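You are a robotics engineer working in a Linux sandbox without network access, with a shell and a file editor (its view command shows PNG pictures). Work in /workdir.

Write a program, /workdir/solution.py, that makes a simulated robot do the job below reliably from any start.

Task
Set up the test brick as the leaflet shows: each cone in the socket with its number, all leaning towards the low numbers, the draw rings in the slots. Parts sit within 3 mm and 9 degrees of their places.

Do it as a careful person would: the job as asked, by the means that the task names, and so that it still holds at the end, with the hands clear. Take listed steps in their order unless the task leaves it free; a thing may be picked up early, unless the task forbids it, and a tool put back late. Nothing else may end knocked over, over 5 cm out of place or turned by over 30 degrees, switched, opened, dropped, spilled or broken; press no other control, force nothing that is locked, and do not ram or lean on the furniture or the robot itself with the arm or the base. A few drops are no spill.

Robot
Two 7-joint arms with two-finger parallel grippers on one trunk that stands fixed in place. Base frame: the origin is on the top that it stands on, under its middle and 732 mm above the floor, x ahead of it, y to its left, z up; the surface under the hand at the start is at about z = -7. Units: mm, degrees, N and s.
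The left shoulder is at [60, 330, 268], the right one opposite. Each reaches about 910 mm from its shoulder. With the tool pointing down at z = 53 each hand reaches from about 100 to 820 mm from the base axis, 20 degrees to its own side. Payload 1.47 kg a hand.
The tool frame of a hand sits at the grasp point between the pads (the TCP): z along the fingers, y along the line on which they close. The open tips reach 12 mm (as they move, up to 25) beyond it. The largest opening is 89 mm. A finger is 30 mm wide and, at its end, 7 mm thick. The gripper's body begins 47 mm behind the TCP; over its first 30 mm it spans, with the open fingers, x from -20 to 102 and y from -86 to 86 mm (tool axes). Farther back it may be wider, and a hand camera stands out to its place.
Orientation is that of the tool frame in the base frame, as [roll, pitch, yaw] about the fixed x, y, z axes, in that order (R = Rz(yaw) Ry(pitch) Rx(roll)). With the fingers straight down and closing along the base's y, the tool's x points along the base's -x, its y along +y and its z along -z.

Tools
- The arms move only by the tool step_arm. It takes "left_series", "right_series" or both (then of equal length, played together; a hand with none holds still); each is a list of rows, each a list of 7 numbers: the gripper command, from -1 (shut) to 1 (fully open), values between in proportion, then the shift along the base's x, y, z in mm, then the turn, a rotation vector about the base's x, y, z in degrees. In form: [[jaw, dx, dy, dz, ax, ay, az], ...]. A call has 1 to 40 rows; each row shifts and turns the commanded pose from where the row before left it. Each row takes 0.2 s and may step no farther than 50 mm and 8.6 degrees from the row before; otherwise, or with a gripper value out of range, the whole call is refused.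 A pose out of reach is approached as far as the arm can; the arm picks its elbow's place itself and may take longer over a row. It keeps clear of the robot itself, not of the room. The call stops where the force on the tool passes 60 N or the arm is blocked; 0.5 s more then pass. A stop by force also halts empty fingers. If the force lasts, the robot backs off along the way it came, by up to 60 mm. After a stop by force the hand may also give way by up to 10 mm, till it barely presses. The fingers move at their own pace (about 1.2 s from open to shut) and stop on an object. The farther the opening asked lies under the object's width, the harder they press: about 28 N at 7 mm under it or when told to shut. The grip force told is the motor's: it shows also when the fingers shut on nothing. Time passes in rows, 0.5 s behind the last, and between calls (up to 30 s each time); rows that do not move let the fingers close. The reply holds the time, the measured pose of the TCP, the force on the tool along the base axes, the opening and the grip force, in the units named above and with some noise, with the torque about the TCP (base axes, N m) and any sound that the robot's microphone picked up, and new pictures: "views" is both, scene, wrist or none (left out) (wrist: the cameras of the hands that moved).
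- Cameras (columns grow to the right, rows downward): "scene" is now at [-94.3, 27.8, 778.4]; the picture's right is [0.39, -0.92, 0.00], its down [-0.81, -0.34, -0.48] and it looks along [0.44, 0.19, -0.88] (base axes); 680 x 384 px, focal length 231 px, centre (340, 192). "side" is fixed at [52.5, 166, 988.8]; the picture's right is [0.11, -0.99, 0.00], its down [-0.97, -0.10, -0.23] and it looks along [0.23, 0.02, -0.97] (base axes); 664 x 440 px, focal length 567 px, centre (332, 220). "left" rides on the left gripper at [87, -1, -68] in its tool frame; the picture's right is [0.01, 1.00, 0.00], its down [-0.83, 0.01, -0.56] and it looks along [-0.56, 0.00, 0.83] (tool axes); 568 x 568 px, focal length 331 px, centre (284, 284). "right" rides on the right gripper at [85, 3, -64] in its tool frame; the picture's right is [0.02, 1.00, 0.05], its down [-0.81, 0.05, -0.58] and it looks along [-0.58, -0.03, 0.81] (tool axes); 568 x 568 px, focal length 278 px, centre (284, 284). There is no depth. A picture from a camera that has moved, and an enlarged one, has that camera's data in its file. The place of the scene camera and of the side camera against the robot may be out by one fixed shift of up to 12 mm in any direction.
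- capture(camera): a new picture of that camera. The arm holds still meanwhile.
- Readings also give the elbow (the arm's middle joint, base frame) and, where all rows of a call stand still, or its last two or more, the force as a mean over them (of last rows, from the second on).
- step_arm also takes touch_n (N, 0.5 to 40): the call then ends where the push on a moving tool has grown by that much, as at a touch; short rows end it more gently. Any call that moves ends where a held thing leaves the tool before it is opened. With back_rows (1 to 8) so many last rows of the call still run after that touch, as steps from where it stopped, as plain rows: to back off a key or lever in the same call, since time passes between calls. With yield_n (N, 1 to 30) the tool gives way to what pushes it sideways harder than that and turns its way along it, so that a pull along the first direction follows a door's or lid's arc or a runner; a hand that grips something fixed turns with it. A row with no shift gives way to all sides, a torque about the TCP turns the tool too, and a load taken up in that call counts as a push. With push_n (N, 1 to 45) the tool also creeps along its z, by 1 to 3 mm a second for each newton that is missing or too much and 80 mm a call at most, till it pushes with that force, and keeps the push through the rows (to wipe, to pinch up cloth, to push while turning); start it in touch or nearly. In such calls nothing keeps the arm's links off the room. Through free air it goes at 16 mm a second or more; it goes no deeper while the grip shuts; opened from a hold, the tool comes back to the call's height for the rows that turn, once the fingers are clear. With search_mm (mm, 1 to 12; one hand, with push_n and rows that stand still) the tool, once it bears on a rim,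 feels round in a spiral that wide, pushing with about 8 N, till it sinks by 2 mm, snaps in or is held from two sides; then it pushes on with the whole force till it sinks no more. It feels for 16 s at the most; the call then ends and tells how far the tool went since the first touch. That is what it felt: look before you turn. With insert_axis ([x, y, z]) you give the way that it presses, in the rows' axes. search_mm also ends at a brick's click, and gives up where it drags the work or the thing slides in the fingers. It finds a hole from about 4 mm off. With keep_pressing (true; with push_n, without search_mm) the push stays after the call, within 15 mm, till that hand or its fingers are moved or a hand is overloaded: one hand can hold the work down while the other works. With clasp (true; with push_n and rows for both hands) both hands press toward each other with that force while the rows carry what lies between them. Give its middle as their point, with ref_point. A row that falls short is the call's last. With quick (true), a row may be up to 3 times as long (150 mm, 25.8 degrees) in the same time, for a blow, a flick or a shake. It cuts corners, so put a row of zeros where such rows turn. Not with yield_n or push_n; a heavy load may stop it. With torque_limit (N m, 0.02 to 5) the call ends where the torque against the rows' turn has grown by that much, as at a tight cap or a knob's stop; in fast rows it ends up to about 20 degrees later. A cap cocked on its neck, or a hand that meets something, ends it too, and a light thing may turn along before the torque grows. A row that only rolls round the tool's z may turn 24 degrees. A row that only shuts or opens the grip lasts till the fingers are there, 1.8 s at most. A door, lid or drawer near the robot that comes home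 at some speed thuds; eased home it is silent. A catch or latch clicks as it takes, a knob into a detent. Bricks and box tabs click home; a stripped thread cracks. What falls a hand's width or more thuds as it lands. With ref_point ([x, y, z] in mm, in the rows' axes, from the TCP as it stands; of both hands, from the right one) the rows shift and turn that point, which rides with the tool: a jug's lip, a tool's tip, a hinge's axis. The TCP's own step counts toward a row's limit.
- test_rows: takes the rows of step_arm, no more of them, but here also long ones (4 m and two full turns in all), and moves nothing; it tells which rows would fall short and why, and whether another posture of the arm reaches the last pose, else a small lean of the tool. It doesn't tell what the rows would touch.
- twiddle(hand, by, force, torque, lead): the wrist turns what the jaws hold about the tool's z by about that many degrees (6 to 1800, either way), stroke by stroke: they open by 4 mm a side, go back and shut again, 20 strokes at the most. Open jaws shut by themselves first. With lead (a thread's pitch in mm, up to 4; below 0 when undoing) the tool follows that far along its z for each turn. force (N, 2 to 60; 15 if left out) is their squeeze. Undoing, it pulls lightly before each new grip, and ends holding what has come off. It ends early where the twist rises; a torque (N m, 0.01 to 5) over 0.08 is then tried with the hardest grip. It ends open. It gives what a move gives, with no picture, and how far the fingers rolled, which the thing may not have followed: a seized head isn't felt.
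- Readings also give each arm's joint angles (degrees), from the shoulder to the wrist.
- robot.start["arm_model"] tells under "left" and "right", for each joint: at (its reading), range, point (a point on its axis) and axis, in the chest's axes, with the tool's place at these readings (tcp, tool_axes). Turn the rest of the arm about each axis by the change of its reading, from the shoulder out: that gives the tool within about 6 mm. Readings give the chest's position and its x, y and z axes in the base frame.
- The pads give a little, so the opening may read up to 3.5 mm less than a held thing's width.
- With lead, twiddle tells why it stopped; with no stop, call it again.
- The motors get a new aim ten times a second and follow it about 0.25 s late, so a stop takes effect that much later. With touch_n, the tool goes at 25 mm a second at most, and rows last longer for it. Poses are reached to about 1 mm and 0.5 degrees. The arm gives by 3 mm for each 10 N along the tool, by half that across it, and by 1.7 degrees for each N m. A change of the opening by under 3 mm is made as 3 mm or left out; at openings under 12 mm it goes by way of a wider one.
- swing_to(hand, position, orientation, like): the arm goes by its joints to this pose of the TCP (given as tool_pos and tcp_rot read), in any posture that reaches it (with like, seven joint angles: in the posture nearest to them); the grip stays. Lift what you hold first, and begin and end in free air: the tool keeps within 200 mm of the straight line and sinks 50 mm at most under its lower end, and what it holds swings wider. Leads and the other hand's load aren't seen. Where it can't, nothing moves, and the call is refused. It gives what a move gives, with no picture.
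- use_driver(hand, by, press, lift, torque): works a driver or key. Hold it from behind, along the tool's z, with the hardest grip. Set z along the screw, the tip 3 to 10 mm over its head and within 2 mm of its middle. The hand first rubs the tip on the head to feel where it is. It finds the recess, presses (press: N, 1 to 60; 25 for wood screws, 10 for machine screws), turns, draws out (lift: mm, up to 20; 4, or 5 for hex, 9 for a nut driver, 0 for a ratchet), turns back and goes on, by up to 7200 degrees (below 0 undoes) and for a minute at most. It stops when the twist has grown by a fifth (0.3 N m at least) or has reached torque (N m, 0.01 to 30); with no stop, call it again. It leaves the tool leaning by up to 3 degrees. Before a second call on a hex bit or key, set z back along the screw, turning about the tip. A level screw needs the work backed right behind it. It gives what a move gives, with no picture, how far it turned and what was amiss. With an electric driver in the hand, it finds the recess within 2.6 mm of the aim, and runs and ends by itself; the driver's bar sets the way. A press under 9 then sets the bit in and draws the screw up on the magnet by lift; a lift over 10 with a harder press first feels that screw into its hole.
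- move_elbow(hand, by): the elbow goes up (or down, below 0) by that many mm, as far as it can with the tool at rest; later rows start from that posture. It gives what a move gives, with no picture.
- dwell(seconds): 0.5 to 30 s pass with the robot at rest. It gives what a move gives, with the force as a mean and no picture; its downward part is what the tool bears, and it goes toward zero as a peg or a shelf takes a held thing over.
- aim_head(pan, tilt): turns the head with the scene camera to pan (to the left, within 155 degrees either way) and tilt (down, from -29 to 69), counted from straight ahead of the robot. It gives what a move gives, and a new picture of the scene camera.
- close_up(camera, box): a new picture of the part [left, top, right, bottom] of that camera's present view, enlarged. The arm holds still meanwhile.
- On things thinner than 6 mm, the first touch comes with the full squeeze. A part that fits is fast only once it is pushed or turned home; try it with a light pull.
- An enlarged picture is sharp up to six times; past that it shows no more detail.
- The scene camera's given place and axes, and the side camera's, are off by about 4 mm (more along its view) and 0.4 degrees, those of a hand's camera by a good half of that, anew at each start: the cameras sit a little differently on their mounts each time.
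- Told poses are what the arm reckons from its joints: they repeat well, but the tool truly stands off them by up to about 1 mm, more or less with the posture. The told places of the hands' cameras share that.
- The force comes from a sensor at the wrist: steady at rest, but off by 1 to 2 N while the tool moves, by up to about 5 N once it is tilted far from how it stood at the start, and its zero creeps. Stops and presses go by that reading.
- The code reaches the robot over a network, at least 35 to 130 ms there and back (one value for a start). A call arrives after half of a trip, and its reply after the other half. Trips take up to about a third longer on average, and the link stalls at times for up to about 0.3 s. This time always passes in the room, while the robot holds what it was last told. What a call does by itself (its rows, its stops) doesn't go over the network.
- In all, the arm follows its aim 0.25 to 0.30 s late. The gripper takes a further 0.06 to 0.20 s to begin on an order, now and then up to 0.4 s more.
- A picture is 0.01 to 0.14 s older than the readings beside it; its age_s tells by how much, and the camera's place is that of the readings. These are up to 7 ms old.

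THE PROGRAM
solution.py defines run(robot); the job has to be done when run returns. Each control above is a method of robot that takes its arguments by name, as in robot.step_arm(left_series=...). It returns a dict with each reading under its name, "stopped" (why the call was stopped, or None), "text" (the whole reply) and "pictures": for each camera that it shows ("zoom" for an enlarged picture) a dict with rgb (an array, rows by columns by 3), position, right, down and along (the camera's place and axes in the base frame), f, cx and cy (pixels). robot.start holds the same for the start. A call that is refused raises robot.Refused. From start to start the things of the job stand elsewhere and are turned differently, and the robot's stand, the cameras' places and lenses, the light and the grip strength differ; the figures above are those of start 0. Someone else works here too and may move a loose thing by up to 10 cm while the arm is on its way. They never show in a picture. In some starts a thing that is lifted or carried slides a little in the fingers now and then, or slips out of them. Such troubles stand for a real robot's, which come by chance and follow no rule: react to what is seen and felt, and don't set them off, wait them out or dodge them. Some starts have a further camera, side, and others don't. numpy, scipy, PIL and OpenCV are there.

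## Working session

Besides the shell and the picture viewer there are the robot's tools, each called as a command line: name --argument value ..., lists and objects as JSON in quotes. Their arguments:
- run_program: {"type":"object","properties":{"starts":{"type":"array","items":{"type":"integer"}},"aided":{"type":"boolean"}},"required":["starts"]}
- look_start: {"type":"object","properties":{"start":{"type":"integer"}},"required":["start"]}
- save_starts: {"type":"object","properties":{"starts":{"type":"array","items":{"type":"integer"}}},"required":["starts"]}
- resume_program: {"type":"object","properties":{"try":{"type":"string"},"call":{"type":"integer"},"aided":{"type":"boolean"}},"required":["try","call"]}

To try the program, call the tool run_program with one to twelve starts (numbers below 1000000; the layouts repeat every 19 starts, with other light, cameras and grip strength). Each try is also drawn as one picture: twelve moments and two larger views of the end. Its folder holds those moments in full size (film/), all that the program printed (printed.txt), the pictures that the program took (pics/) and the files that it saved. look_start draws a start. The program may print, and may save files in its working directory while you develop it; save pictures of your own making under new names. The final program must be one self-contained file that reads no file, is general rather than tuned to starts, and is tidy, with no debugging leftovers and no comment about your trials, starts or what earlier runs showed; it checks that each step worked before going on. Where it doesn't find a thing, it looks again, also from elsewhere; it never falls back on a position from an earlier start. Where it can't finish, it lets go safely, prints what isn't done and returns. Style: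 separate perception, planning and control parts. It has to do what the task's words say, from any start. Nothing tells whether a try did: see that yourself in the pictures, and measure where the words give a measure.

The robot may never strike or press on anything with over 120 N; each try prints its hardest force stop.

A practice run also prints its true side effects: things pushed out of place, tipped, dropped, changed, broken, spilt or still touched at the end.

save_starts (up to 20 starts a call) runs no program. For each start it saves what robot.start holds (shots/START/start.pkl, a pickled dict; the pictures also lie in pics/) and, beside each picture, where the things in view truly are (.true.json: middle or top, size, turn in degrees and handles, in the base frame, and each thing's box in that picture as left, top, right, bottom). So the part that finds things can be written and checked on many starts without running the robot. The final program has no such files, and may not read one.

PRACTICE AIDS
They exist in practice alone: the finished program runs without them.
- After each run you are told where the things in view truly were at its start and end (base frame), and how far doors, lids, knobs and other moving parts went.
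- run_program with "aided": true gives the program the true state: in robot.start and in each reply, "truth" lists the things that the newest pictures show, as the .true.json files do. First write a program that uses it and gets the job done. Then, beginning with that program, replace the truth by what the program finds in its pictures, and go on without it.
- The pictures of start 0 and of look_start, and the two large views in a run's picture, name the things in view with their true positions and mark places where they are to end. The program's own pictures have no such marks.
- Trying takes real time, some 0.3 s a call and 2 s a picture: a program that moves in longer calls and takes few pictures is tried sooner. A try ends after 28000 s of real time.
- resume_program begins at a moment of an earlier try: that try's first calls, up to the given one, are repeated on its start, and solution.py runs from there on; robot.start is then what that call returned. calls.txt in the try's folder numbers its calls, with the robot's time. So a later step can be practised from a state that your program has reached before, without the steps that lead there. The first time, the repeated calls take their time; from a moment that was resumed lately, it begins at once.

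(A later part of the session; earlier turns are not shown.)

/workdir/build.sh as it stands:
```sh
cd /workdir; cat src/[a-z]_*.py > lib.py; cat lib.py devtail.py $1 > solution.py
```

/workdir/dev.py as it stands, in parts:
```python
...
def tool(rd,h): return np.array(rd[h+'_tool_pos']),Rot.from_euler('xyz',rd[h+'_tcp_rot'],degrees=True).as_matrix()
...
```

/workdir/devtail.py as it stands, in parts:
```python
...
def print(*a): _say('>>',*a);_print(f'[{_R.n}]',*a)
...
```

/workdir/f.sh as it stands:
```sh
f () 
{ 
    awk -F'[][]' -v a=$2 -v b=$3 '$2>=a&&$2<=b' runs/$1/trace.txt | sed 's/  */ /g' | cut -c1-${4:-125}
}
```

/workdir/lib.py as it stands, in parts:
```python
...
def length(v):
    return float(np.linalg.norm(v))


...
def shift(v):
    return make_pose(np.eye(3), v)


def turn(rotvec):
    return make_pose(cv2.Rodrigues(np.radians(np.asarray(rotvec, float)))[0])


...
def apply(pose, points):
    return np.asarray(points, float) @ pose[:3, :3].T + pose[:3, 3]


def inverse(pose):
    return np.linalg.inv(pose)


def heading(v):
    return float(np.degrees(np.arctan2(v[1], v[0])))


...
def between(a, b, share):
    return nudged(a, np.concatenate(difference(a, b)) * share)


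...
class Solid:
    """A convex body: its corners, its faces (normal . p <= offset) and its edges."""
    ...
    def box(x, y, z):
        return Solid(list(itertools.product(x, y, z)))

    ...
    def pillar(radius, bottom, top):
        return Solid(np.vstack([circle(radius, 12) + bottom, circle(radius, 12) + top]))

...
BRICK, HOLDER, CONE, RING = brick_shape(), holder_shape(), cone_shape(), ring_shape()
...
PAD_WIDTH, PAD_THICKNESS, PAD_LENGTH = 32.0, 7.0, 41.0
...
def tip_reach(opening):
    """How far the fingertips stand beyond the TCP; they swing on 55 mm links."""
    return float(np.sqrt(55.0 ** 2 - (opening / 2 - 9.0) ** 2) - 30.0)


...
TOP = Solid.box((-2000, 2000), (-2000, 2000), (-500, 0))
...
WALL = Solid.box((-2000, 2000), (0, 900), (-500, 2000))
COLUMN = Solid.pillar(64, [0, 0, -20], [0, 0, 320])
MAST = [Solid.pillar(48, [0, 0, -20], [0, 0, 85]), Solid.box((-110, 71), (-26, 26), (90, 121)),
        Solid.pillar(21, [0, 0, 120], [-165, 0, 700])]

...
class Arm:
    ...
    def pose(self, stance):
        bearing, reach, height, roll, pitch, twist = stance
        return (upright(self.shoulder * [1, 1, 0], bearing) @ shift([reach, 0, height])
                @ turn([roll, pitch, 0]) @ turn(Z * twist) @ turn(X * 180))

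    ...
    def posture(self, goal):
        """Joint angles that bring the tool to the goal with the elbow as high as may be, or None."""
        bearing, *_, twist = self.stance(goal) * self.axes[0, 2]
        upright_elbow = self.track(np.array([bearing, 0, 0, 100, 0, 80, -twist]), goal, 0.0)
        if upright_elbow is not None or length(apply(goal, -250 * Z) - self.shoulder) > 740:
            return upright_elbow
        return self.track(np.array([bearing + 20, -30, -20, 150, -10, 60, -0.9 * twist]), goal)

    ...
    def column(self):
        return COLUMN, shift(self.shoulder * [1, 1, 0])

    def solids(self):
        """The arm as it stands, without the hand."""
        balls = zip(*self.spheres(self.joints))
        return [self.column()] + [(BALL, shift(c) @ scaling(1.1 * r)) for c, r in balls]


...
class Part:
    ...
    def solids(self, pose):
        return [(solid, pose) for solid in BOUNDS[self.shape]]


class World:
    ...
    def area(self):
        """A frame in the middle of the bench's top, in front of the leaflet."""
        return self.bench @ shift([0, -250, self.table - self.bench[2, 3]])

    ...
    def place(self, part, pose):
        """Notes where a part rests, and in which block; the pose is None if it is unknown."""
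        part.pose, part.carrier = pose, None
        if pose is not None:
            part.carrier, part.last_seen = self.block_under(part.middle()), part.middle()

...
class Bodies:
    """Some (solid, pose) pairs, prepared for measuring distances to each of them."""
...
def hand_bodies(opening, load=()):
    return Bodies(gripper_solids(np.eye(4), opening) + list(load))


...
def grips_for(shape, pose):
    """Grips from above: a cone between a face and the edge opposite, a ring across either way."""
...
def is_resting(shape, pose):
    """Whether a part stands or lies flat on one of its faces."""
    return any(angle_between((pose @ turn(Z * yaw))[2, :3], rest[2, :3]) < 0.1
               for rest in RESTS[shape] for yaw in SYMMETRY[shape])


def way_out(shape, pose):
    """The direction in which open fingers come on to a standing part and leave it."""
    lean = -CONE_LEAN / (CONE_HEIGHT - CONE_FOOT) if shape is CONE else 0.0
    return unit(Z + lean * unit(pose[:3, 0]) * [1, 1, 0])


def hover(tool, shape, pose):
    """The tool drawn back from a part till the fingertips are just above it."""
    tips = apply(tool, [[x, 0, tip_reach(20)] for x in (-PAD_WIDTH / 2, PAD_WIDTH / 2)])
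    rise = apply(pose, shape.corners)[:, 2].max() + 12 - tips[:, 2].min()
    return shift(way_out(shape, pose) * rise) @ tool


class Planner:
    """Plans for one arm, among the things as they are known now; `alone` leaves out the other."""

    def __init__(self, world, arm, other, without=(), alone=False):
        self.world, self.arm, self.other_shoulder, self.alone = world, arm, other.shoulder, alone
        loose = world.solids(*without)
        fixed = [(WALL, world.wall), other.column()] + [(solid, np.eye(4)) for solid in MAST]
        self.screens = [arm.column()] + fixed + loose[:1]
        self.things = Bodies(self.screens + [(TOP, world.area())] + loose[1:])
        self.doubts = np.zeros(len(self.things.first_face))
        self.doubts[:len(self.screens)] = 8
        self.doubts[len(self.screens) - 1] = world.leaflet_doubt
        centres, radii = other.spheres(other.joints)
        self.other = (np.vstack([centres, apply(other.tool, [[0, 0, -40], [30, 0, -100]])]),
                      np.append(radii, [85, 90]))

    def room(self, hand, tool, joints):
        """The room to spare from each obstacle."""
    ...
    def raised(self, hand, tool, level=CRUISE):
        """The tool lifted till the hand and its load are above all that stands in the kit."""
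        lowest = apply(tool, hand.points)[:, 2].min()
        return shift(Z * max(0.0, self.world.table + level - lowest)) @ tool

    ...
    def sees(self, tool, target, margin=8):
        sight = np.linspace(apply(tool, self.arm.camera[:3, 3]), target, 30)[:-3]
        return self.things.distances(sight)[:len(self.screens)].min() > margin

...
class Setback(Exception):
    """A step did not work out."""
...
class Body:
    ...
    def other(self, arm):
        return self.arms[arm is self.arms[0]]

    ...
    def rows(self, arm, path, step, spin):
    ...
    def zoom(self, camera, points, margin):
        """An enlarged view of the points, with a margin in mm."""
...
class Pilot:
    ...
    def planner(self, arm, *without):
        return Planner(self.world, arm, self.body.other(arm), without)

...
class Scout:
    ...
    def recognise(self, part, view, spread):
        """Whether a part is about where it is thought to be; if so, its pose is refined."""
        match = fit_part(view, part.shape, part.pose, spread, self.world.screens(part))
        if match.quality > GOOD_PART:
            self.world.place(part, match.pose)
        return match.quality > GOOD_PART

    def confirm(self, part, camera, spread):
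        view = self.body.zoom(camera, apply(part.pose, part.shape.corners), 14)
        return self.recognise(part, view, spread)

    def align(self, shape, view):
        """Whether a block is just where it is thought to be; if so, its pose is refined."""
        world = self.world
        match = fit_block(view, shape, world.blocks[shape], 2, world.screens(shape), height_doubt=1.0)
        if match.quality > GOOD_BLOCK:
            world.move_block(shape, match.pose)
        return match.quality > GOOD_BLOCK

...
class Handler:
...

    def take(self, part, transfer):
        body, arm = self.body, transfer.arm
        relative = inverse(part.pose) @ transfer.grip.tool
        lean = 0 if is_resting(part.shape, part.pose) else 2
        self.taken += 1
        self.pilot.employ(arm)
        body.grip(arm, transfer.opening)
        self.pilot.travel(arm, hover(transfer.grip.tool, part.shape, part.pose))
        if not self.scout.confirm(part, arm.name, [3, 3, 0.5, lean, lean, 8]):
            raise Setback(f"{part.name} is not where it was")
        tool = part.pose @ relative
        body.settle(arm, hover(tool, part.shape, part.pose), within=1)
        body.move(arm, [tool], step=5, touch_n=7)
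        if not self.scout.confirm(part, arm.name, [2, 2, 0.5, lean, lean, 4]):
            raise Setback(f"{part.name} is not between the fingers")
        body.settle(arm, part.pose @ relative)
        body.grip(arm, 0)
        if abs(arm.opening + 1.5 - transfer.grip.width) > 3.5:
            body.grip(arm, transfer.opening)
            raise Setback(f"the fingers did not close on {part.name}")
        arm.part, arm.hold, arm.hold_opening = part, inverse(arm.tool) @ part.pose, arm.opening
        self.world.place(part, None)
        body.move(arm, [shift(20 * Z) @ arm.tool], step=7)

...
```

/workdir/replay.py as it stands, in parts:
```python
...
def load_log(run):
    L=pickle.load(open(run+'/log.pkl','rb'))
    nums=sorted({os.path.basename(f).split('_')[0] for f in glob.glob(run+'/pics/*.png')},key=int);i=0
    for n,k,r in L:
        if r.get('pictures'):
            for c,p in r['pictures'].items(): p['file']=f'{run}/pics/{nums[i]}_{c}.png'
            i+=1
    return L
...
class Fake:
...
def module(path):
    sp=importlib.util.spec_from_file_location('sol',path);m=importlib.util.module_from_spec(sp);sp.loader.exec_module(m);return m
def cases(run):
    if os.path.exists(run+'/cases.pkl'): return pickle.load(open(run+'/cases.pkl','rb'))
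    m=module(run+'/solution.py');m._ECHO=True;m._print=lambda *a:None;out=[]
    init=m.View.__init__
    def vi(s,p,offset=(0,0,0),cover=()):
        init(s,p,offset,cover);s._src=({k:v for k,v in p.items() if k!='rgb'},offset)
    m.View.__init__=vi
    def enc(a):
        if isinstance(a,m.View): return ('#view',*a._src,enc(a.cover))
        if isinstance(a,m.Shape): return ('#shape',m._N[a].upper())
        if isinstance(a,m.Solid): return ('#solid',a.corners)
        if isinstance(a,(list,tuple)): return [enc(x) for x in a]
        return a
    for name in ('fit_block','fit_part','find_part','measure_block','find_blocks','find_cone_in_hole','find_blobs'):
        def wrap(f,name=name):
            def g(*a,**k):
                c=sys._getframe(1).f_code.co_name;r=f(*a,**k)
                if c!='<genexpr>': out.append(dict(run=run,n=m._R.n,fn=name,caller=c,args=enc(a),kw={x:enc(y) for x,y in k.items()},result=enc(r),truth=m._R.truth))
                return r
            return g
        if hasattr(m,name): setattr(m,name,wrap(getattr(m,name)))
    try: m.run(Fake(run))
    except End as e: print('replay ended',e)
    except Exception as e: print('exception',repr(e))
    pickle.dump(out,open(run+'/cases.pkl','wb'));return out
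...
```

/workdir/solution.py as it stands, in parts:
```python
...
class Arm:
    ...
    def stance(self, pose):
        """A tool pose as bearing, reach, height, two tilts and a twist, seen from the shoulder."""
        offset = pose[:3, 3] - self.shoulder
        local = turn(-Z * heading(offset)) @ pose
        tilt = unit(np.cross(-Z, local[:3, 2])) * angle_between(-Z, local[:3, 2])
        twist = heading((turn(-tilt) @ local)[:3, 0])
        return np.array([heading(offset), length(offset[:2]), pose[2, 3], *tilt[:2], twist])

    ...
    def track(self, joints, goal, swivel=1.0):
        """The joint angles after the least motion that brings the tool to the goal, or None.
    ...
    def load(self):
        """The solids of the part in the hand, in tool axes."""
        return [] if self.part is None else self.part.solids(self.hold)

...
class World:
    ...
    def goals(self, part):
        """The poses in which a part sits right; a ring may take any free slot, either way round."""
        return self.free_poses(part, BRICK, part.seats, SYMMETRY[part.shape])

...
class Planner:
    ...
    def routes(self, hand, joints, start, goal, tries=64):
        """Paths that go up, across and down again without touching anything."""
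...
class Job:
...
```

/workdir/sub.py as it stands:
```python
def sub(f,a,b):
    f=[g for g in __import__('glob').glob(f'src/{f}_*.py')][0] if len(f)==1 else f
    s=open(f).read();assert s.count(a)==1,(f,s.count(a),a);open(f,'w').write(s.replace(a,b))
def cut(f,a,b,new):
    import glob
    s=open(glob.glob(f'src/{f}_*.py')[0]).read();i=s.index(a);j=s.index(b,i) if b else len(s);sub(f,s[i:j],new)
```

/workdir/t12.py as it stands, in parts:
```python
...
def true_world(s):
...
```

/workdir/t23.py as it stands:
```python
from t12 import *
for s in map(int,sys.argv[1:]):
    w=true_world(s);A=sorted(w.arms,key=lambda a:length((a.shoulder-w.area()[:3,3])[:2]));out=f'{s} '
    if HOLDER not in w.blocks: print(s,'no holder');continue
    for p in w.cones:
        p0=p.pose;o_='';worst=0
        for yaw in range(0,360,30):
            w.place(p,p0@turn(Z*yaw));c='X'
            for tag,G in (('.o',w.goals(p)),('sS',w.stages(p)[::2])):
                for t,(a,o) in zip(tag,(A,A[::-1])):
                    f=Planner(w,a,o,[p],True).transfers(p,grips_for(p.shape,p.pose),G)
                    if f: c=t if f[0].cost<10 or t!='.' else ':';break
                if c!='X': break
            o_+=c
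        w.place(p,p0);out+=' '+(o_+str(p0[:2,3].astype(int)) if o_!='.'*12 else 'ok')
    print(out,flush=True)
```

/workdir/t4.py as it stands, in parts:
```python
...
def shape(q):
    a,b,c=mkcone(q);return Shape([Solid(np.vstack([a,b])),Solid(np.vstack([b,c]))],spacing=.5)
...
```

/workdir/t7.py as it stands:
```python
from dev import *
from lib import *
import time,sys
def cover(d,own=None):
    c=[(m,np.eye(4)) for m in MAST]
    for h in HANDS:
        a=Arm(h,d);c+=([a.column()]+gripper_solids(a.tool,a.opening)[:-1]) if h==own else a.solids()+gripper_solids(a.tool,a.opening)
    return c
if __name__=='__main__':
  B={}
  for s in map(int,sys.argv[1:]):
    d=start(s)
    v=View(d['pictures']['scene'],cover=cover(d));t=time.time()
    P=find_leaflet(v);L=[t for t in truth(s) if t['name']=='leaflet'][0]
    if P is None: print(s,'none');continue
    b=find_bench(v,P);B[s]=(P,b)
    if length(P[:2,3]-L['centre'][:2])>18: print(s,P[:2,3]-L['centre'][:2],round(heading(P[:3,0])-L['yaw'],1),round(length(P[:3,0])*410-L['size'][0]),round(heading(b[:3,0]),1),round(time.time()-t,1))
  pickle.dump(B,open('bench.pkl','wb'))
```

View /workdir/v/a.png

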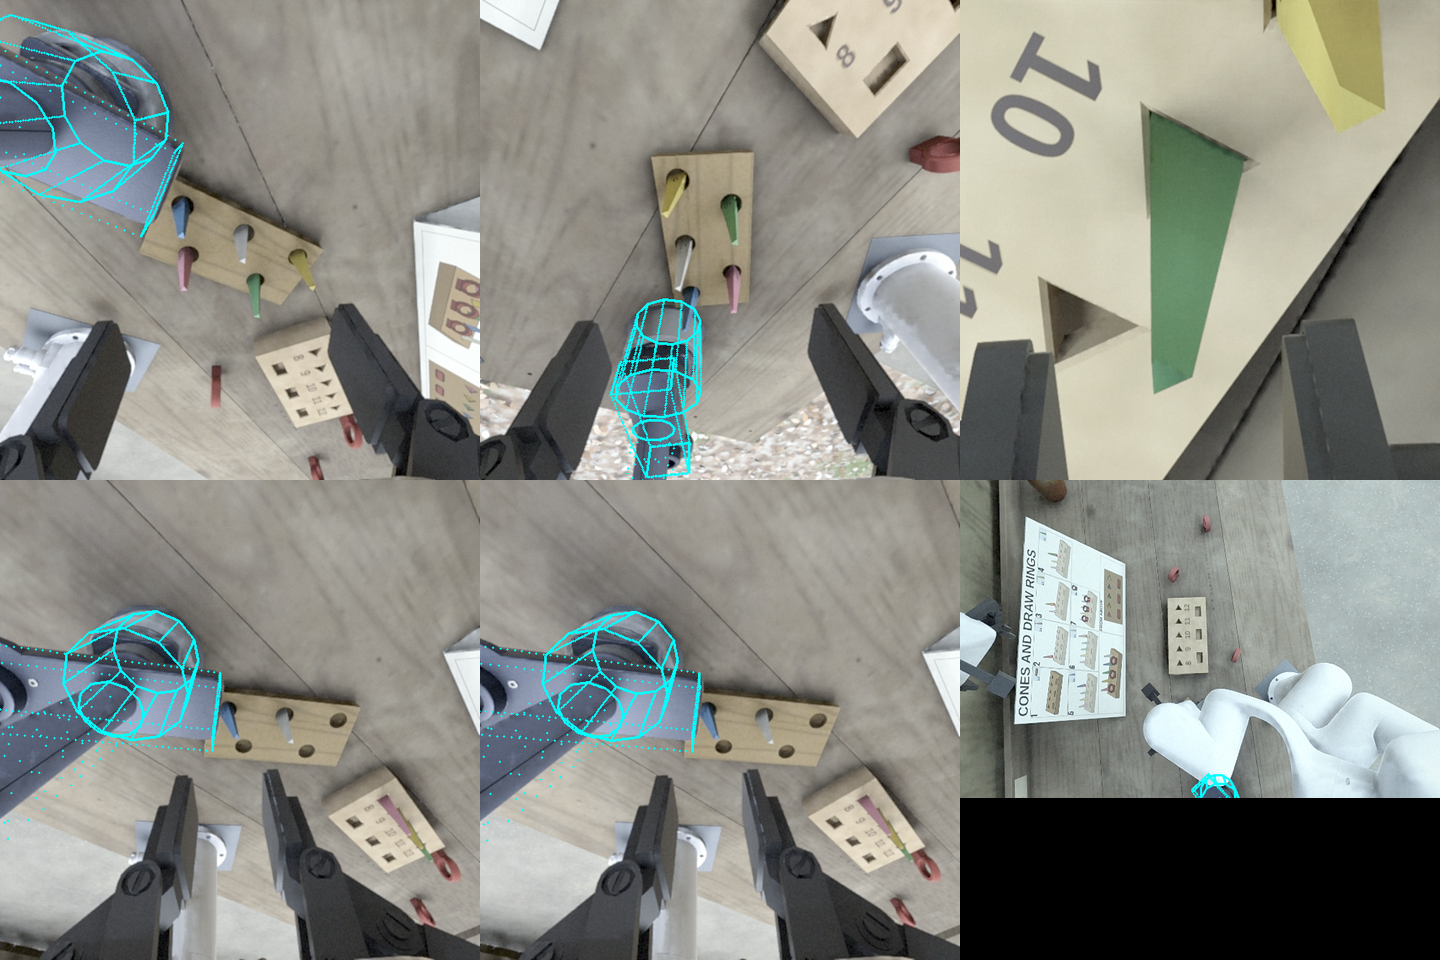

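```bash
cd /workdir && cat > e3.py <<'EOF'
from sub import *
sub('b','''MAST = [Solid.pillar(48, [0, 0, -20], [0, 0, 85]), Solid.box((-110, 71), (-26, 26), (90, 121)),
        Solid.pillar(21, [0, 0, 120], [-165, 0, 700])]''','''MAST = [Solid.pillar(48, [0, 0, -20], [0, 0, 85]), Solid.pillar(21, [0, 0, 120], [-165, 0, 700]),
        Solid([(x, side * y, z) for x, y in ((-110, 26), (70, 26), (71, 25))
               for side in (1, -1) for z in (90, 121)])]''')
sub('f','''        fixed = [(WALL, world.wall), other.column()] + [(solid, np.eye(4)) for solid in MAST]
        self.screens = [arm.column()] + fixed + loose[:1]
        self.things = Bodies(self.screens + [(TOP, world.area())] + loose[1:])
        self.doubts = np.zeros(len(self.things.first_face))
        self.doubts[:len(self.screens)] = 8
        self.doubts[len(self.screens) - 1] = world.leaflet_doubt
''','''        own = [arm.column(), other.column()] + [(solid, np.eye(4)) for solid in MAST]
        self.screens = own + [(WALL, world.wall), loose[0]]
        self.things = Bodies(self.screens + [(TOP, world.area())] + loose[1:])
        self.doubts = np.array([3] * len(own) + [8, world.leaflet_doubt] + [0] * len(loose))
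''')
sub('h','''        lean = 0 if is_resting(part.shape, part.pose) else 2
''','')
sub('h','''        if not self.scout.confirm(part, arm.name, [3, 3, 0.5, lean, lean, 8]):
            raise Setback(f"{part.name} is not where it was")
''','''        self.aim(arm, part, 3)
''')
sub('h','''        if not self.scout.confirm(part, arm.name, [2, 2, 0.5, lean, lean, 4]):
            raise Setback(f"{part.name} is not between the fingers")
''','''        self.aim(arm, part, 2)
''')
sub('h','''    def take(self, part, transfer):''','''    def aim(self, arm, part, doubt):
        """Looks at a part from the hand that comes for it."""
        lean = 0 if is_resting(part.shape, part.pose) else 2
        view = self.body.zoom(arm.name, apply(part.pose, part.shape.corners), 14)
        found = self.scout.recognise(part, view, [doubt, doubt, 0.5, lean, lean, 2.5 * doubt])
        if not found and self.pilot.planner(arm).sees(arm.tool, part.pose[:3, 3]):
            raise Setback(f"{part.name} is not where it was")

    def take(self, part, transfer):''')
cut('h','    def confirm(self, part','    def align(self','')
EOF
python e3.py; sh build.sh; python t23.py 4
```

```text
4  ok ok ....X.XX....[ 87 -43] ok ok
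```

```bash
cd /workdir && cat > t25.py <<'EOF'
from t12 import *
w=true_world(4);A=sorted(w.arms,key=lambda a:length((a.shoulder-w.area()[:3,3])[:2]))
p=w.cones[2];p0=p.pose
for yaw in (120,180,210):
    w.place(p,p0@turn(Z*yaw));P=Planner(w,A[0],A[1],[p],True);rows=[]
    for g in grips_for(CONE,p.pose):
        e=hand_bodies(g.width+10);f=hand_bodies(g.width,p.solids(inverse(g.tool)@p.pose));ab=hover(g.tool,CONE,p.pose)
        j=A[0].posture(g.tool)
        if j is None: continue
        r=[P.room(h,t,j) for h,t in ((e,g.tool),(e,between(g.tool,ab,.5)),(e,ab),(e,P.raised(e,ab)),(f,shift(Z*25)@g.tool),(f,shift(Z*55)@g.tool))]
        rows.append((min(x.min() for x in r),round(g.cost,1),[(int(x.argmin()),round(float(x.min()),1)) for x in r]))
    print(yaw,heading(p.pose[:3,0]))
    for r in sorted(rows,key=lambda r:-r[0])[:4]: print('  ',r)
EOF
python t25.py
```

```text
120 -103.46482962418189
   (np.float64(1.3859922612145752), 1.3, [(17, 7.4), (4, 6.9), (4, 3.7), (4, 27.7), (4, 8.1), (4, 1.4)])
   (np.float64(1.131888157137439), 0.6, [(4, 9.7), (4, 4.9), (4, 2.4), (4, 26.9), (4, 5.7), (4, 1.1)])
   (np.float64(0.890259471131813), 3.3, [(15, 0.9), (4, 7.8), (4, 4.7), (4, 29.1), (4, 8.1), (4, 4.0)])
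   (np.float64(-1.2158616307126806), 1.6, [(13, -1.2), (4, 6.9), (4, 3.7), (4, 27.7), (4, 8.1), (4, 1.4)])
180 -43.46482962418188
   (np.float64(-1.6161147327689562), 3.3, [(17, 4.1), (4, 5.5), (4, -1.6), (4, 25.0), (4, 7.2), (4, 2.3)])
   (np.float64(-1.6161147327689598), 3.6, [(17, 0.7), (4, 5.5), (4, -1.6), (4, 25.0), (4, 7.2), (4, 2.3)])
   (np.float64(-3.5439176388365965), 1.3, [(9, 12.6), (4, 4.3), (4, -3.5), (4, 25.7), (4, 6.5), (4, 1.4)])
   (np.float64(-3.9647702005308076), 3.3, [(15, 1.0), (4, 3.5), (4, -4.0), (4, 25.0), (4, 6.8), (4, 1.4)])
210 -13.464829624181867
   (np.float64(-1.0533255747363341), 3.6, [(17, 0.6), (4, 5.1), (4, -1.1), (4, 28.0), (4, 6.6), (4, 3.7)])
   (np.float64(-1.0533255747363341), 3.3, [(17, 1.0), (4, 5.1), (4, -1.1), (4, 28.0), (4, 6.6), (4, 3.7)])
   (np.float64(-2.8124744624055182), 1.3, [(15, 14.3), (4, 4.2), (4, -2.8), (4, 28.6), (4, 6.6), (4, 4.1)])
   (np.float64(-2.8124744624055324), 1.6, [(17, 9.3), (4, 4.2), (4, -2.8), (4, 28.6), (4, 6.6), (4, 4.1)])
```

```bash
cd /workdir && cat > e4.py <<'EOF'
from sub import *
cut('f','def way_out(shape, pose):','class Planner:','''def hover(tool, shape, pose):
    """The tool drawn back and up, in the plane of its pads, till they are just above a part."""
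    tips = apply(tool, [[x, 0, tip_reach(20)] for x in (-PAD_WIDTH / 2, PAD_WIDTH / 2)])
    rise = apply(pose, shape.corners)[:, 2].max() + 12 - tips[:, 2].min()
    way_out = Z - tool[2, 1] * tool[:3, 1] - tool[:3, 2]
    return shift(way_out * rise / way_out[2]) @ tool


''')
EOF
python e4.py; sh build.sh; python t23.py 4;  python t12.py 13 15 10| sed 's/wall.*\]//'
```

```text
4  ok ok ....X.:.....[ 87 -43] ok ok
13 r  2.4 2.9 2.8 3.2 2.6 2.3 4.7 -/-/ 5s
15 r  3.0 3.3 4.0 3.0 3.3 2.7 2.8 2.3 5s
10 r  2.9 3.2 3.8 3.3 3.7 4.5 3.3 6.9/-/ 5s
```

run_program --starts '[16,17,18,23,29]' --aided true

```text
start 16: the program ran to its end; ended at 317 s after 254 calls; force stops 0; side effects: none; picture: runs/011_start16/film.png
truly, at the start (base frame, mm): firing cone middle [575.0, 190.0, 37.0], turned -33.0 degrees; firing cone middle [517.0, 143.0, 37.0], turned 28.0 degrees; firing cone middle [629.0, 229.0, 37.0], turned 152.0 degrees; firing cone middle [508.0, 201.0, 37.0], turned -55.0 degrees; firing cone middle [573.0, 253.0, 37.0], turned -170.0 degrees; draw ring middle [107.0, 101.0, 20.0], turned -141.0 degrees; draw ring middle [282.0, -49.0, 20.0], turned 47.0 degrees; draw ring middle [155.0, -5.0, 20.0], turned -3.0 degrees; leaflet middle [502.0, -105.0, 120.0], turned -133.0 degrees; test brick middle [274.0, 135.0, 9.0], turned -133.0 degrees; cone holder middle [558.0, 207.0, 2.0], turned -141.0 degrees
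truly, at the end (base frame, mm): firing cone middle [350.0, 180.0, 50.0], turned -133.0 degrees; firing cone middle [324.0, 150.0, 50.0], turned -132.0 degrees; firing cone middle [297.0, 120.0, 50.0], turned -133.0 degrees; firing cone middle [270.0, 91.0, 50.0], turned -133.0 degrees; firing cone middle [243.0, 61.0, 50.0], turned -133.0 degrees; draw ring middle [209.0, 108.0, 41.0], turned -133.0 degrees; draw ring middle [254.0, 158.0, 41.0], turned 47.0 degrees; draw ring middle [299.0, 207.0, 41.0], turned 47.0 degrees; leaflet middle [502.0, -105.0, 120.0], turned -133.0 degrees
[254] All cones and rings sit in the brick.
cpu 33

start 17: the program ran to its end; ended at 3735 s after 2525 calls; force stops 0; side effects: none; picture: runs/011_start17/film.png
truly, at the start (base frame, mm): firing cone middle [72.0, -105.0, 45.0], turned -12.0 degrees; firing cone middle [116.0, -143.0, 45.0], turned 82.0 degrees; firing cone middle [203.0, -48.0, 45.0], turned 80.0 degrees; firing cone middle [136.0, -76.0, 45.0], turned -5.0 degrees; firing cone middle [194.0, -109.0, 45.0], turned -113.0 degrees; draw ring middle [589.0, -305.0, 28.0], turned 55.0 degrees; draw ring middle [536.0, -225.0, 28.0], turned 159.0 degrees; draw ring middle [611.0, -164.0, 28.0], turned -149.0 degrees; leaflet middle [575.0, 148.0, 131.0], turned -30.0 degrees; test brick middle [429.0, -46.0, 16.0], turned -15.0 degrees
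truly, at the end (base frame, mm): firing cone middle [70.0, -102.0, 45.0], turned -8.0 degrees; firing cone middle [115.0, -142.0, 45.0], turned 82.0 degrees; firing cone middle [202.0, -48.0, 45.0], turned 80.0 degrees; firing cone middle [136.0, -75.0, 45.0], turned -5.0 degrees; firing cone middle [197.0, -108.0, 45.0], turned -128.0 degrees; draw ring middle [589.0, -305.0, 28.0], turned 55.0 degrees; draw ring middle [536.0, -225.0, 28.0], turned 159.0 degrees; draw ring middle [611.0, -164.0, 28.0], turned -149.0 degrees; leaflet middle [575.0, 148.0, 131.0], turned -30.0 degrees
no clear way
[1944] the right arm has no clear way
[1949] the right arm has no clear way
[1954] the right arm has no clear way
[1959] the right arm has no clear way
[1964] the right arm has no clear way
[1965] the right arm has no clear way
[1970] the right arm has no clear way
[1975] the right arm has no clear way
[1980] the right arm has no clear way
[1985] the right arm has no clear way
[1990] the right arm has no clear way
[1995] the right arm has no clear way
[2000] the right arm has no clear way
[2005] the right arm has no clear way
[2010] the right arm has no clear way
[2011] the right arm has no clear way
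[2016] the right arm has no clear way
[2021] the right arm has no clear way
[2026] the right arm has no clear way
[2031] the right arm has no clear way
[2036] the right arm has no clear way
[2041] the right arm has no clear way
[2046] the right arm has no clear way
[2051] the right arm has no clear way
[2056] the right arm has no clear way
[2069] the right arm has no clear way
[2070] the right arm has no clear way
[2070] the right arm has no clear way
[2092] the right arm has no clear way
[2093] the right arm has no clear way
[2093] the right arm has no clear way
[2117] the right arm has no clear way
[2118] the right arm has no clear way
[2131] the right arm has no clear way
[2140] the right arm has no clear way
[2149] the right arm has no clear way
[2158] the right arm has no clear way
[2167] the right arm has no clear way
[2176] the right arm has no clear way
[2185] the right arm has no clear way
[2194] the right arm has no clear way
[2203] the right arm has no clear way
[2212] the right arm has no clear way
[2237] the right arm has no clear way
[2246] the right arm has no clear way
[2255] the right arm has no clear way
[2280] the right arm has no clear way
[2304] the right arm has no clear way
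[2328] the right arm has no clear way
[2353] the right arm has no clear way
[2378] the right arm has no clear way
[2419] the right arm has no clear way
[2433] the right arm has no clear way
[2442] the right arm has no clear way
[2451] the right arm has no clear way
[2460] the right arm has no clear way
[2469] the right arm has no clear way
[2478] the right arm has no clear way
[2487] the right arm has no clear way
[2496] the right arm has no clear way
[2505] the right arm has no clear way
[2514] the right arm has no clear way
[2523] the right arm has no clear way
[2525] Not done: cone 8, cone 9, cone 10, cone 11, cone 12, ring 1, ring 2, ring 3.
cpu 1026

start 18: the program ran to its end; ended at 312 s after 247 calls; force stops 0; side effects: none; picture: runs/011_start18/film.png
truly, at the start (base frame, mm): firing cone middle [322.0, 403.0, 41.0], turned -96.0 degrees; firing cone middle [345.0, 344.0, 41.0], turned 16.0 degrees; firing cone middle [446.0, 452.0, 41.0], turned 144.0 degrees; firing cone middle [388.0, 467.0, 41.0], turned 33.0 degrees; firing cone middle [392.0, 401.0, 41.0], turned -15.0 degrees; draw ring middle [86.0, -175.0, 22.0], turned 82.0 degrees; draw ring middle [179.0, -14.0, 22.0], turned 158.0 degrees; draw ring middle [129.0, 186.0, 22.0], turned -114.0 degrees; leaflet middle [541.0, -12.0, 135.0], turned -134.0 degrees; test brick middle [333.0, 155.0, 10.0], turned -137.0 degrees; cone holder middle [373.0, 417.0, 3.0], turned -134.0 degrees
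truly, at the end (base frame, mm): firing cone middle [417.0, 196.0, 55.0], turned -138.0 degrees; firing cone middle [385.0, 166.0, 55.0], turned -136.0 degrees; firing cone middle [354.0, 137.0, 55.0], turned -137.0 degrees; firing cone middle [321.0, 108.0, 55.0], turned -137.0 degrees; firing cone middle [290.0, 78.0, 55.0], turned -137.0 degrees; draw ring middle [257.0, 132.0, 45.0], turned 43.0 degrees; draw ring middle [310.0, 180.0, 45.0], turned -137.0 degrees; draw ring middle [363.0, 229.0, 45.0], turned -137.0 degrees; leaflet middle [541.0, -12.0, 135.0], turned -134.0 degrees
[247] All cones and rings sit in the brick.
cpu 32

start 23: the program ran to its end; ended at 328 s after 262 calls; force stops 0; side effects: none; picture: runs/011_start23/film.png
truly, at the start (base frame, mm): firing cone middle [111.0, -94.0, 43.0], turned -123.0 degrees; firing cone middle [225.0, -42.0, 43.0], turned -44.0 degrees; firing cone middle [199.0, -91.0, 43.0], turned -21.0 degrees; firing cone middle [87.0, -44.0, 43.0], turned -142.0 degrees; firing cone middle [155.0, -43.0, 43.0], turned -36.0 degrees; draw ring middle [597.0, -500.0, 26.0], turned 153.0 degrees; draw ring middle [242.0, -289.0, 26.0], turned -66.0 degrees; draw ring middle [541.0, -318.0, 26.0], turned -74.0 degrees; leaflet middle [566.0, -12.0, 142.0], turned -40.0 degrees; test brick middle [379.0, -228.0, 15.0], turned -40.0 degrees
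truly, at the end (base frame, mm): firing cone middle [333.0, -153.0, 56.0], turned -41.0 degrees; firing cone middle [365.0, -179.0, 56.0], turned -40.0 degrees; firing cone middle [395.0, -205.0, 56.0], turned -41.0 degrees; firing cone middle [426.0, -231.0, 56.0], turned -41.0 degrees; firing cone middle [456.0, -258.0, 56.0], turned -41.0 degrees; draw ring middle [410.0, -292.0, 47.0], turned 139.0 degrees; draw ring middle [308.0, -205.0, 47.0], turned -41.0 degrees; draw ring middle [360.0, -249.0, 47.0], turned -40.0 degrees; leaflet middle [566.0, -12.0, 142.0], turned -40.0 degrees
[262] All cones and rings sit in the brick.
cpu 37

start 29: the program ran to its end; ended at 304 s after 247 calls; force stops 0; side effects: none; picture: runs/011_start29/film.png
truly, at the start (base frame, mm): firing cone middle [177.0, -2.0, 40.0], turned -63.0 degrees; firing cone middle [231.0, 111.0, 40.0], turned -71.0 degrees; firing cone middle [229.0, -30.0, 40.0], turned -179.0 degrees; firing cone middle [176.0, 86.0, 40.0], turned -161.0 degrees; firing cone middle [225.0, 43.0, 40.0], turned 114.0 degrees; draw ring middle [175.0, -227.0, 23.0], turned 73.0 degrees; draw ring middle [378.0, -398.0, 23.0], turned -102.0 degrees; draw ring middle [512.0, -368.0, 23.0], turned -109.0 degrees; leaflet middle [582.0, -118.0, 126.0], turned -95.0 degrees; cone holder middle [203.0, 41.0, 4.0], turned -91.0 degrees; test brick middle [274.0, -277.0, 11.0], turned -100.0 degrees; brush jar middle [638.0, -759.0, 60.0], turned -178.0 degrees
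truly, at the end (base frame, mm): firing cone middle [315.0, -198.0, 54.0], turned -101.0 degrees; firing cone middle [308.0, -239.0, 54.0], turned -100.0 degrees; firing cone middle [300.0, -280.0, 54.0], turned -100.0 degrees; firing cone middle [293.0, -321.0, 54.0], turned -100.0 degrees; firing cone middle [285.0, -362.0, 54.0], turned -99.0 degrees; draw ring middle [255.0, -204.0, 44.0], turned 80.0 degrees; draw ring middle [243.0, -271.0, 44.0], turned -100.0 degrees; draw ring middle [230.0, -340.0, 44.0], turned 80.0 degrees; brush jar middle [638.0, -759.0, 60.0], turned -178.0 degrees; leaflet middle [582.0, -118.0, 126.0], turned -95.0 degrees
[228] there is nothing under ring 3
[247] All cones and rings sit in the brick.
cpu 29
```

```bash
cd /workdir; . ./f.sh; f 011_start17 0 75 150 | head -70; grep ">>" runs/011_start17/trace.txt | cut -d' ' -f3- | cut -c1-90| sort | uniq -c | sort -rn | head; f 011_start29 222 236 150
```

```text
[0] calibrate [-2.2 1.1 0.1]
[0] calibrate [ 2.6 0.1 -1.8]
[1] find_blocks brick [0.96, 0.58, 0.55, 0.36] [426.5 -45.1 10.8] yaw -15.2 tilt 0.0 ERR [-2.5 0.9 -5.2] -0.2 t0
[2] find_blocks brick [0.79, 0.42, 0.41] [426.6 -45.4 10.8] yaw -15.3 tilt 0.0 ERR [-2.4 0.6 -5.2] -0.3 t0
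[2] find_blocks holder [0.82, 0.44, 0.21, 0.0] [148. -98.5 4. ] yaw 22.3 tilt 0.0
[3] find_blocks holder [0.84, 0.27] [147.9 -98.6 4. ] yaw 22.3 tilt 0.0
[8] track_block fit_block brick 0.56 [426.6 -43.4 10.8] yaw -15.5 tilt 0.0 ERR [-2.4 2.6 -5.2] -0.5 t0
[8] find_blocks brick [0.82, 0.49, 0.47, 0.2] [429.9 -42.6 10.9] yaw -15.5 tilt 0.0 ERR [ 0.9 3.4 -5.1] -0.5 t0
[9] find_blocks brick [0.74, 0.47, 0.42] [429.9 -42.4 10.9] yaw -15.5 tilt 0.0 ERR [ 0.9 3.6 -5.1] -0.5 t0
[15] track_block fit_block brick 0.57 [425.9 -47.8 10.9] yaw -15.6 tilt 0.0 ERR [-3.1 -1.8 -5.1] -0.6 t0
[15] find_blocks brick [0.78, 0.43, 0.37, 0.28] [425.5 -46.3 10.8] yaw -15.5 tilt 0.0 ERR [-3.5 -0.3 -5.2] -0.5 t0
[16] find_blocks brick [0.82, 0.44, 0.43] [425.8 -46.3 10.8] yaw -15.5 tilt 0.0 ERR [-3.2 -0.3 -5.2] -0.5 t0
[24] track_block fit_block brick 0.53 [427.8 -48.2 10.8] yaw -15.5 tilt 0.0 ERR [-1.2 -2.2 -5.2] -0.5 t0
[24] find_blocks brick [0.81, 0.42, 0.38, 0.0] [431.1 -47.6 10.8] yaw -15.5 tilt 0.0 ERR [ 2.1 -1.6 -5.2] -0.5 t0
[25] find_blocks brick [0.78, 0.46, 0.38] [431.3 -47.7 10.8] yaw -15.5 tilt 0.0 ERR [ 2.3 -1.7 -5.2] -0.5 t0
[26] measure_kit measure_block brick 0.82 [428.8 -45.3 16. ] yaw -15.5 tilt 0.0 ERR [-0.2 0.7 -0. ] -0.5 t0
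[26] gauge 0.04 1.0055 [([229.0, 114.0, 32.0], [0.0, 32.0])]
[31] track_block fit_block holder 0.80 [147.1 -99.9 9.1] yaw 22.0 tilt 0.0 ERR [0.1 0.1 0.1] -0.0 t0
[32] hole 0.91 [448. 39. 30.] [ 72.1 -103.3 45.4] yaw -11.5 tilt 0.0 ERR [0.1 1.7 0.4] 0.5 t0
[32] hole 0.98 [432. -17. -24.] [135.9 -74.7 45.5] yaw -5.3 tilt 0.0 ERR [-0.1 1.3 0.5] -0.3 t0
[32] hole 0.97 [438. -23. 31.] [202.9 -47.4 45.5] yaw 80.9 tilt 0.0 ERR [-0.1 0.6 0.5] 0.9 t0
[32] hole 0.96 [389. 17. 87.] [ 115.5 -142. 45.4] yaw 82.3 tilt 0.0 ERR [-0.5 1. 0.4] 0.3 t0
[32] hole 0.97 [459. 7. 22.] [ 193.8 -108.4 45.5] yaw -112.5 tilt 0.0 ERR [-0.2 0.6 0.5] 0.5 t0
[37] track_block fit_block holder 0.80 [ 146.3 -100.8 9.1] yaw 22.0 tilt 0.0 ERR [-0.7 -0.8 0.1] 0.0 t0
[38] hole 0.83 [494. 29. 20.] [ 73. -102.8 45.4] yaw -0.1 tilt 0.0 ERR [1. 2.2 0.4] 11.9 t0
[38] hole 0.99 [474. -20. -27.] [136.7 -75.9 45.4] yaw -5.4 tilt 0.0 ERR [0.7 0.1 0.4] -0.4 t0
[38] hole 0.94 [445. -29. 24.] [203.6 -48.6 45.4] yaw 78.9 tilt 0.0 ERR [ 0.6 -0.6 0.4] -1.1 t0
[38] hole 0.99 [465. 9. 74.] [ 115.8 -143.3 45.5] yaw 82.9 tilt 0.0 ERR [-0.2 -0.3 0.5] 0.9 t0
[38] hole 0.99 [518. 2. 13.] [ 194.5 -109.5 45.4] yaw -113.3 tilt 0.0 ERR [ 0.5 -0.5 0.4] -0.3 t0
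[39] blobs [[340, 122], [360, 134], [378, 117]]
[40] blobs [[553, 186], [453, 270], [339, 193]]
[40] spot_part find_part ring 0.78 [ 601.5 -161.5 27.6] yaw 29.3 tilt 0.0 ERR [-9.5 2.5 -0.4] -1.7 t0
[40] blobs [[360, 134], [378, 117]]
[41] blobs [[337, 189], [439, 103]]
[41] spot_part find_part ring 0.78 [ 530.4 -221.3 20.8] yaw 160.9 tilt 77.3 ERR [-5.6 3.7 -7.2] 1.9 t0
[41] blobs [[378, 117]]
[42] blobs [[330, 207]]
[42] spot_part find_part ring 0.81 [ 580.4 -300.7 27.6] yaw -126.9 tilt 0.0 ERR [-8.6 4.3 -0.4] -1.9 t0
[42] CHOOSE cone 8 right 3.33 0.30 11.71 [ 89.8 226.2 67.2 -13.8 2.5 -132. ] [ 49.8 437.2 81. -12.6 -6.1 -96. ]
[45] grip 31.71 31.20 [-0.2 0.2 0.1]
[48] recognise fit_part cone 1.00 [ 72.2 -104.4 45.4] yaw -11.7 tilt 0.0 ERR [0.2 0.6 0.4] 0.3 t0
[51] recognise fit_part cone 0.99 [ 72.3 -104. 45.5] yaw -11.5 tilt 0.0 ERR [0.3 1. 0.5] 0.5 t0
[55] settle [ 0.2 0.7 -0.4 -0.2 0. -0.1]
[56] grip 0.00 11.20 [0.1 0.6 0. ]
[57] >> the right arm has no clear way
[58] >> the right arm has no clear way
[58] >> the right arm has no clear way
[61] track_block fit_block holder 0.97 [ 147.3 -100.1 9.1] yaw 22.0 tilt 0.0 ERR [ 0.3 -0.1 0.1] 0.0 t0
[62] see_hold fit_part cone 0.99 [ 70.7 -103.4 187.5] yaw -8.2 tilt 0.5 ERR [0.7 0.6 0.5] -0.2 t0
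[62] hold [-0.1 -0.6 0. -0.2 -0.4 0.2] 11.20
[64] align fit_block holder 0.89 [ 147.9 -100.5 9.1] yaw 21.8 tilt 0.0 ERR [ 0.9 -0.5 0.1] -0.2 t0
[64] see_hold fit_part cone 0.99 [ 69.7 -102.5 72.1] yaw -8.0 tilt 0.1 ERR [-0.3 0.5 0.1] -0.0 t1
[64] hold [ 0.1 0. 0.1 0.1 -0.2 0.1] 11.20
[66] TOUCH True [0.5 0.7 7. 0. 0.1 0.1] [0.5 0.7 1. ] 
[67] grip 22.70 23.20 [0.1 0.9 0.5]
[69] align fit_block holder 0.90 [ 147.7 -100.3 9.2] yaw 22.0 tilt 0.0 ERR [ 0.7 -0.3 0.2] -0.0 t0
[69] recognise fit_part cone 0.97 [ 71.3 -102.6 45.5] yaw -8.1 tilt 0.2 ERR [0.3 0.4 0.5] 0.9 t0
[70] CHOOSE cone 8 right 2.89 0.30 11.71 [ 89.8 227.2 67.4 -13.7 1.7 -128.6] [ 49.8 437.2 81. -12.6 -6.1 -96. ]
[71] grip 31.71 31.90 [ 0. 0.7 -0.1]
[74] recognise fit_part cone 0.96 [ 70.7 -102.4 45.6] yaw -8.9 tilt 0.6 ERR [-0.3 0.6 0.6] 0.1 t0
    305 the right arm has no clear way
      1 Not done: cone 8, cone 9, cone 10, cone 11, cone 12, ring 1, ring 2, ring 3.
[223] track_block fit_block brick 0.94 [ 273.8 -277.8 11.3] yaw -99.9 tilt 0.0 ERR [-1.2 -0.8 0.3] 0.1 t0
[224] see_hold fit_part ring 0.98 [ 231.7 -341.9 173.8] yaw 80.0 tilt 0.3 ERR [-0.3 0.1 0.8] 0.0 t0
[224] hold [-0.2 0.1 0.2 -0.1 -0.3 -0.1] 14.90
[226] align fit_block brick 0.93 [ 274.1 -277.2 10.9] yaw -99.9 tilt 0.0 ERR [-0.9 -0.2 -0.1] 0.1 t0
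[226] see_hold fit_part ring 0.98 [ 229.7 -339.5 72.4] yaw 80.1 tilt 0.3 ERR [-0.3 -0.5 0.4] 0.1 t0
[226] hold [ 0.2 0.1 -0. 0.1 0.1 -0. ] 14.90
[228] TOUCH False [-0.3 0. 15.9 0.1 -0.2 -0. ] [1.7 2. 2.5] 
[228] >> there is nothing under ring 3
[232] track_block fit_block brick 0.93 [ 274. -277.9 10.9] yaw -100.1 tilt 0.0 ERR [-1. -0.9 -0.1] -0.1 t0
[233] see_hold fit_part ring 0.99 [ 230.3 -339.7 173.3] yaw -99.8 tilt 0.2 ERR [ 0.3 -0.7 1.3] 0.2 t0
[233] hold [ 0.3 -0.3 0. -0.2 -0.1 -0. ] 14.90
[235] align fit_block brick 0.94 [ 274.2 -277.2 11. ] yaw -100.0 tilt 0.0 ERR [-0.8 -0.2 0. ] 0.0 t0
[235] see_hold fit_part ring 0.98 [ 228.8 -340.8 71.3] yaw -99.9 tilt 0.4 ERR [-0.2 -0.8 0.3] 0.1 t0
[235] hold [-0.2 0. 0.4 0.1 -0.2 0.1] 14.90
```

View /workdir/runs/011_start17/film.png

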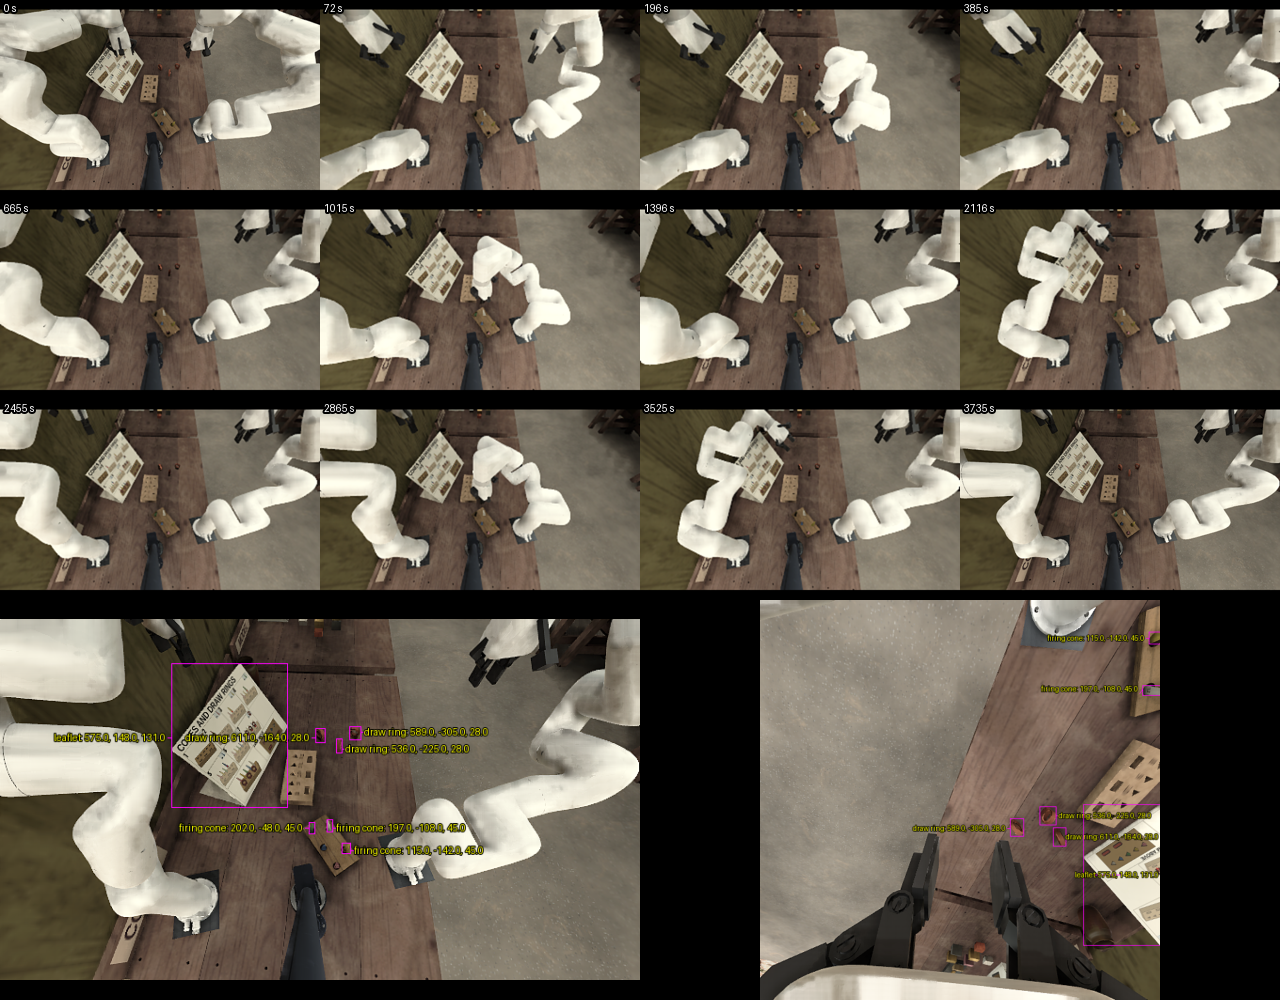

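```bash
cd /workdir && cat > st.py <<'EOF'
"""state(run,n): replays a run with its own solution up to call n; returns module and job"""
import replay,numpy as np
def state(run,n):
    run='runs/'+run.replace('_','_start');m=replay.module(run+'/solution.py');m._ECHO=True;m._print=lambda *a:None;J=[]
    init=m.Job.__init__
    def i2(s,r): J.append(s);init(s,r)
    m.Job.__init__=i2
    try: m.run(replay.Fake(run,n))
    except replay.End: pass
    return m,J[0]
EOF
cat > t26.py <<'EOF'
from st import *
m,j=state('011_17',57);globals().update({k:v for k,v in vars(m).items() if k[0]!='_'})
a=j.body.arms[1];w=j.world;P=j.pilot.planner(a);h=hand_bodies(a.opening,a.load());g=P.raised(h,w.goals(a.part)[0]@inverse(a.hold))
print(a.joints,a.stance(a.tool),a.stance(g),a.posture(g));print(P.room(h,a.tool,a.joints),P.room(h,g,a.posture(g)))
def reh(hand,joints,path,needed):
    for i,t in enumerate(path):
        j0=joints;joints=a.track(joints,t)
        if joints is None: print('ik',i,j0);return
        r=P.room(hand,t,joints)-needed
        if r.min()<0: print('hit',i,len(path),r.argmin(),r.min(),joints);return
    print('ok');return joints
P.rehearse=reh;list(P.routes(h,a.joints,a.tool,g,6))
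L=replay.load_log('runs/011_start17');print([l[0] for l in L[56:62]])
for l in replay.load_log('runs/011_start29')[228:229]: print(l[1],l[2]['text'])
EOF
python t26.py | cut -c1-400
```

```text
(no output)
```

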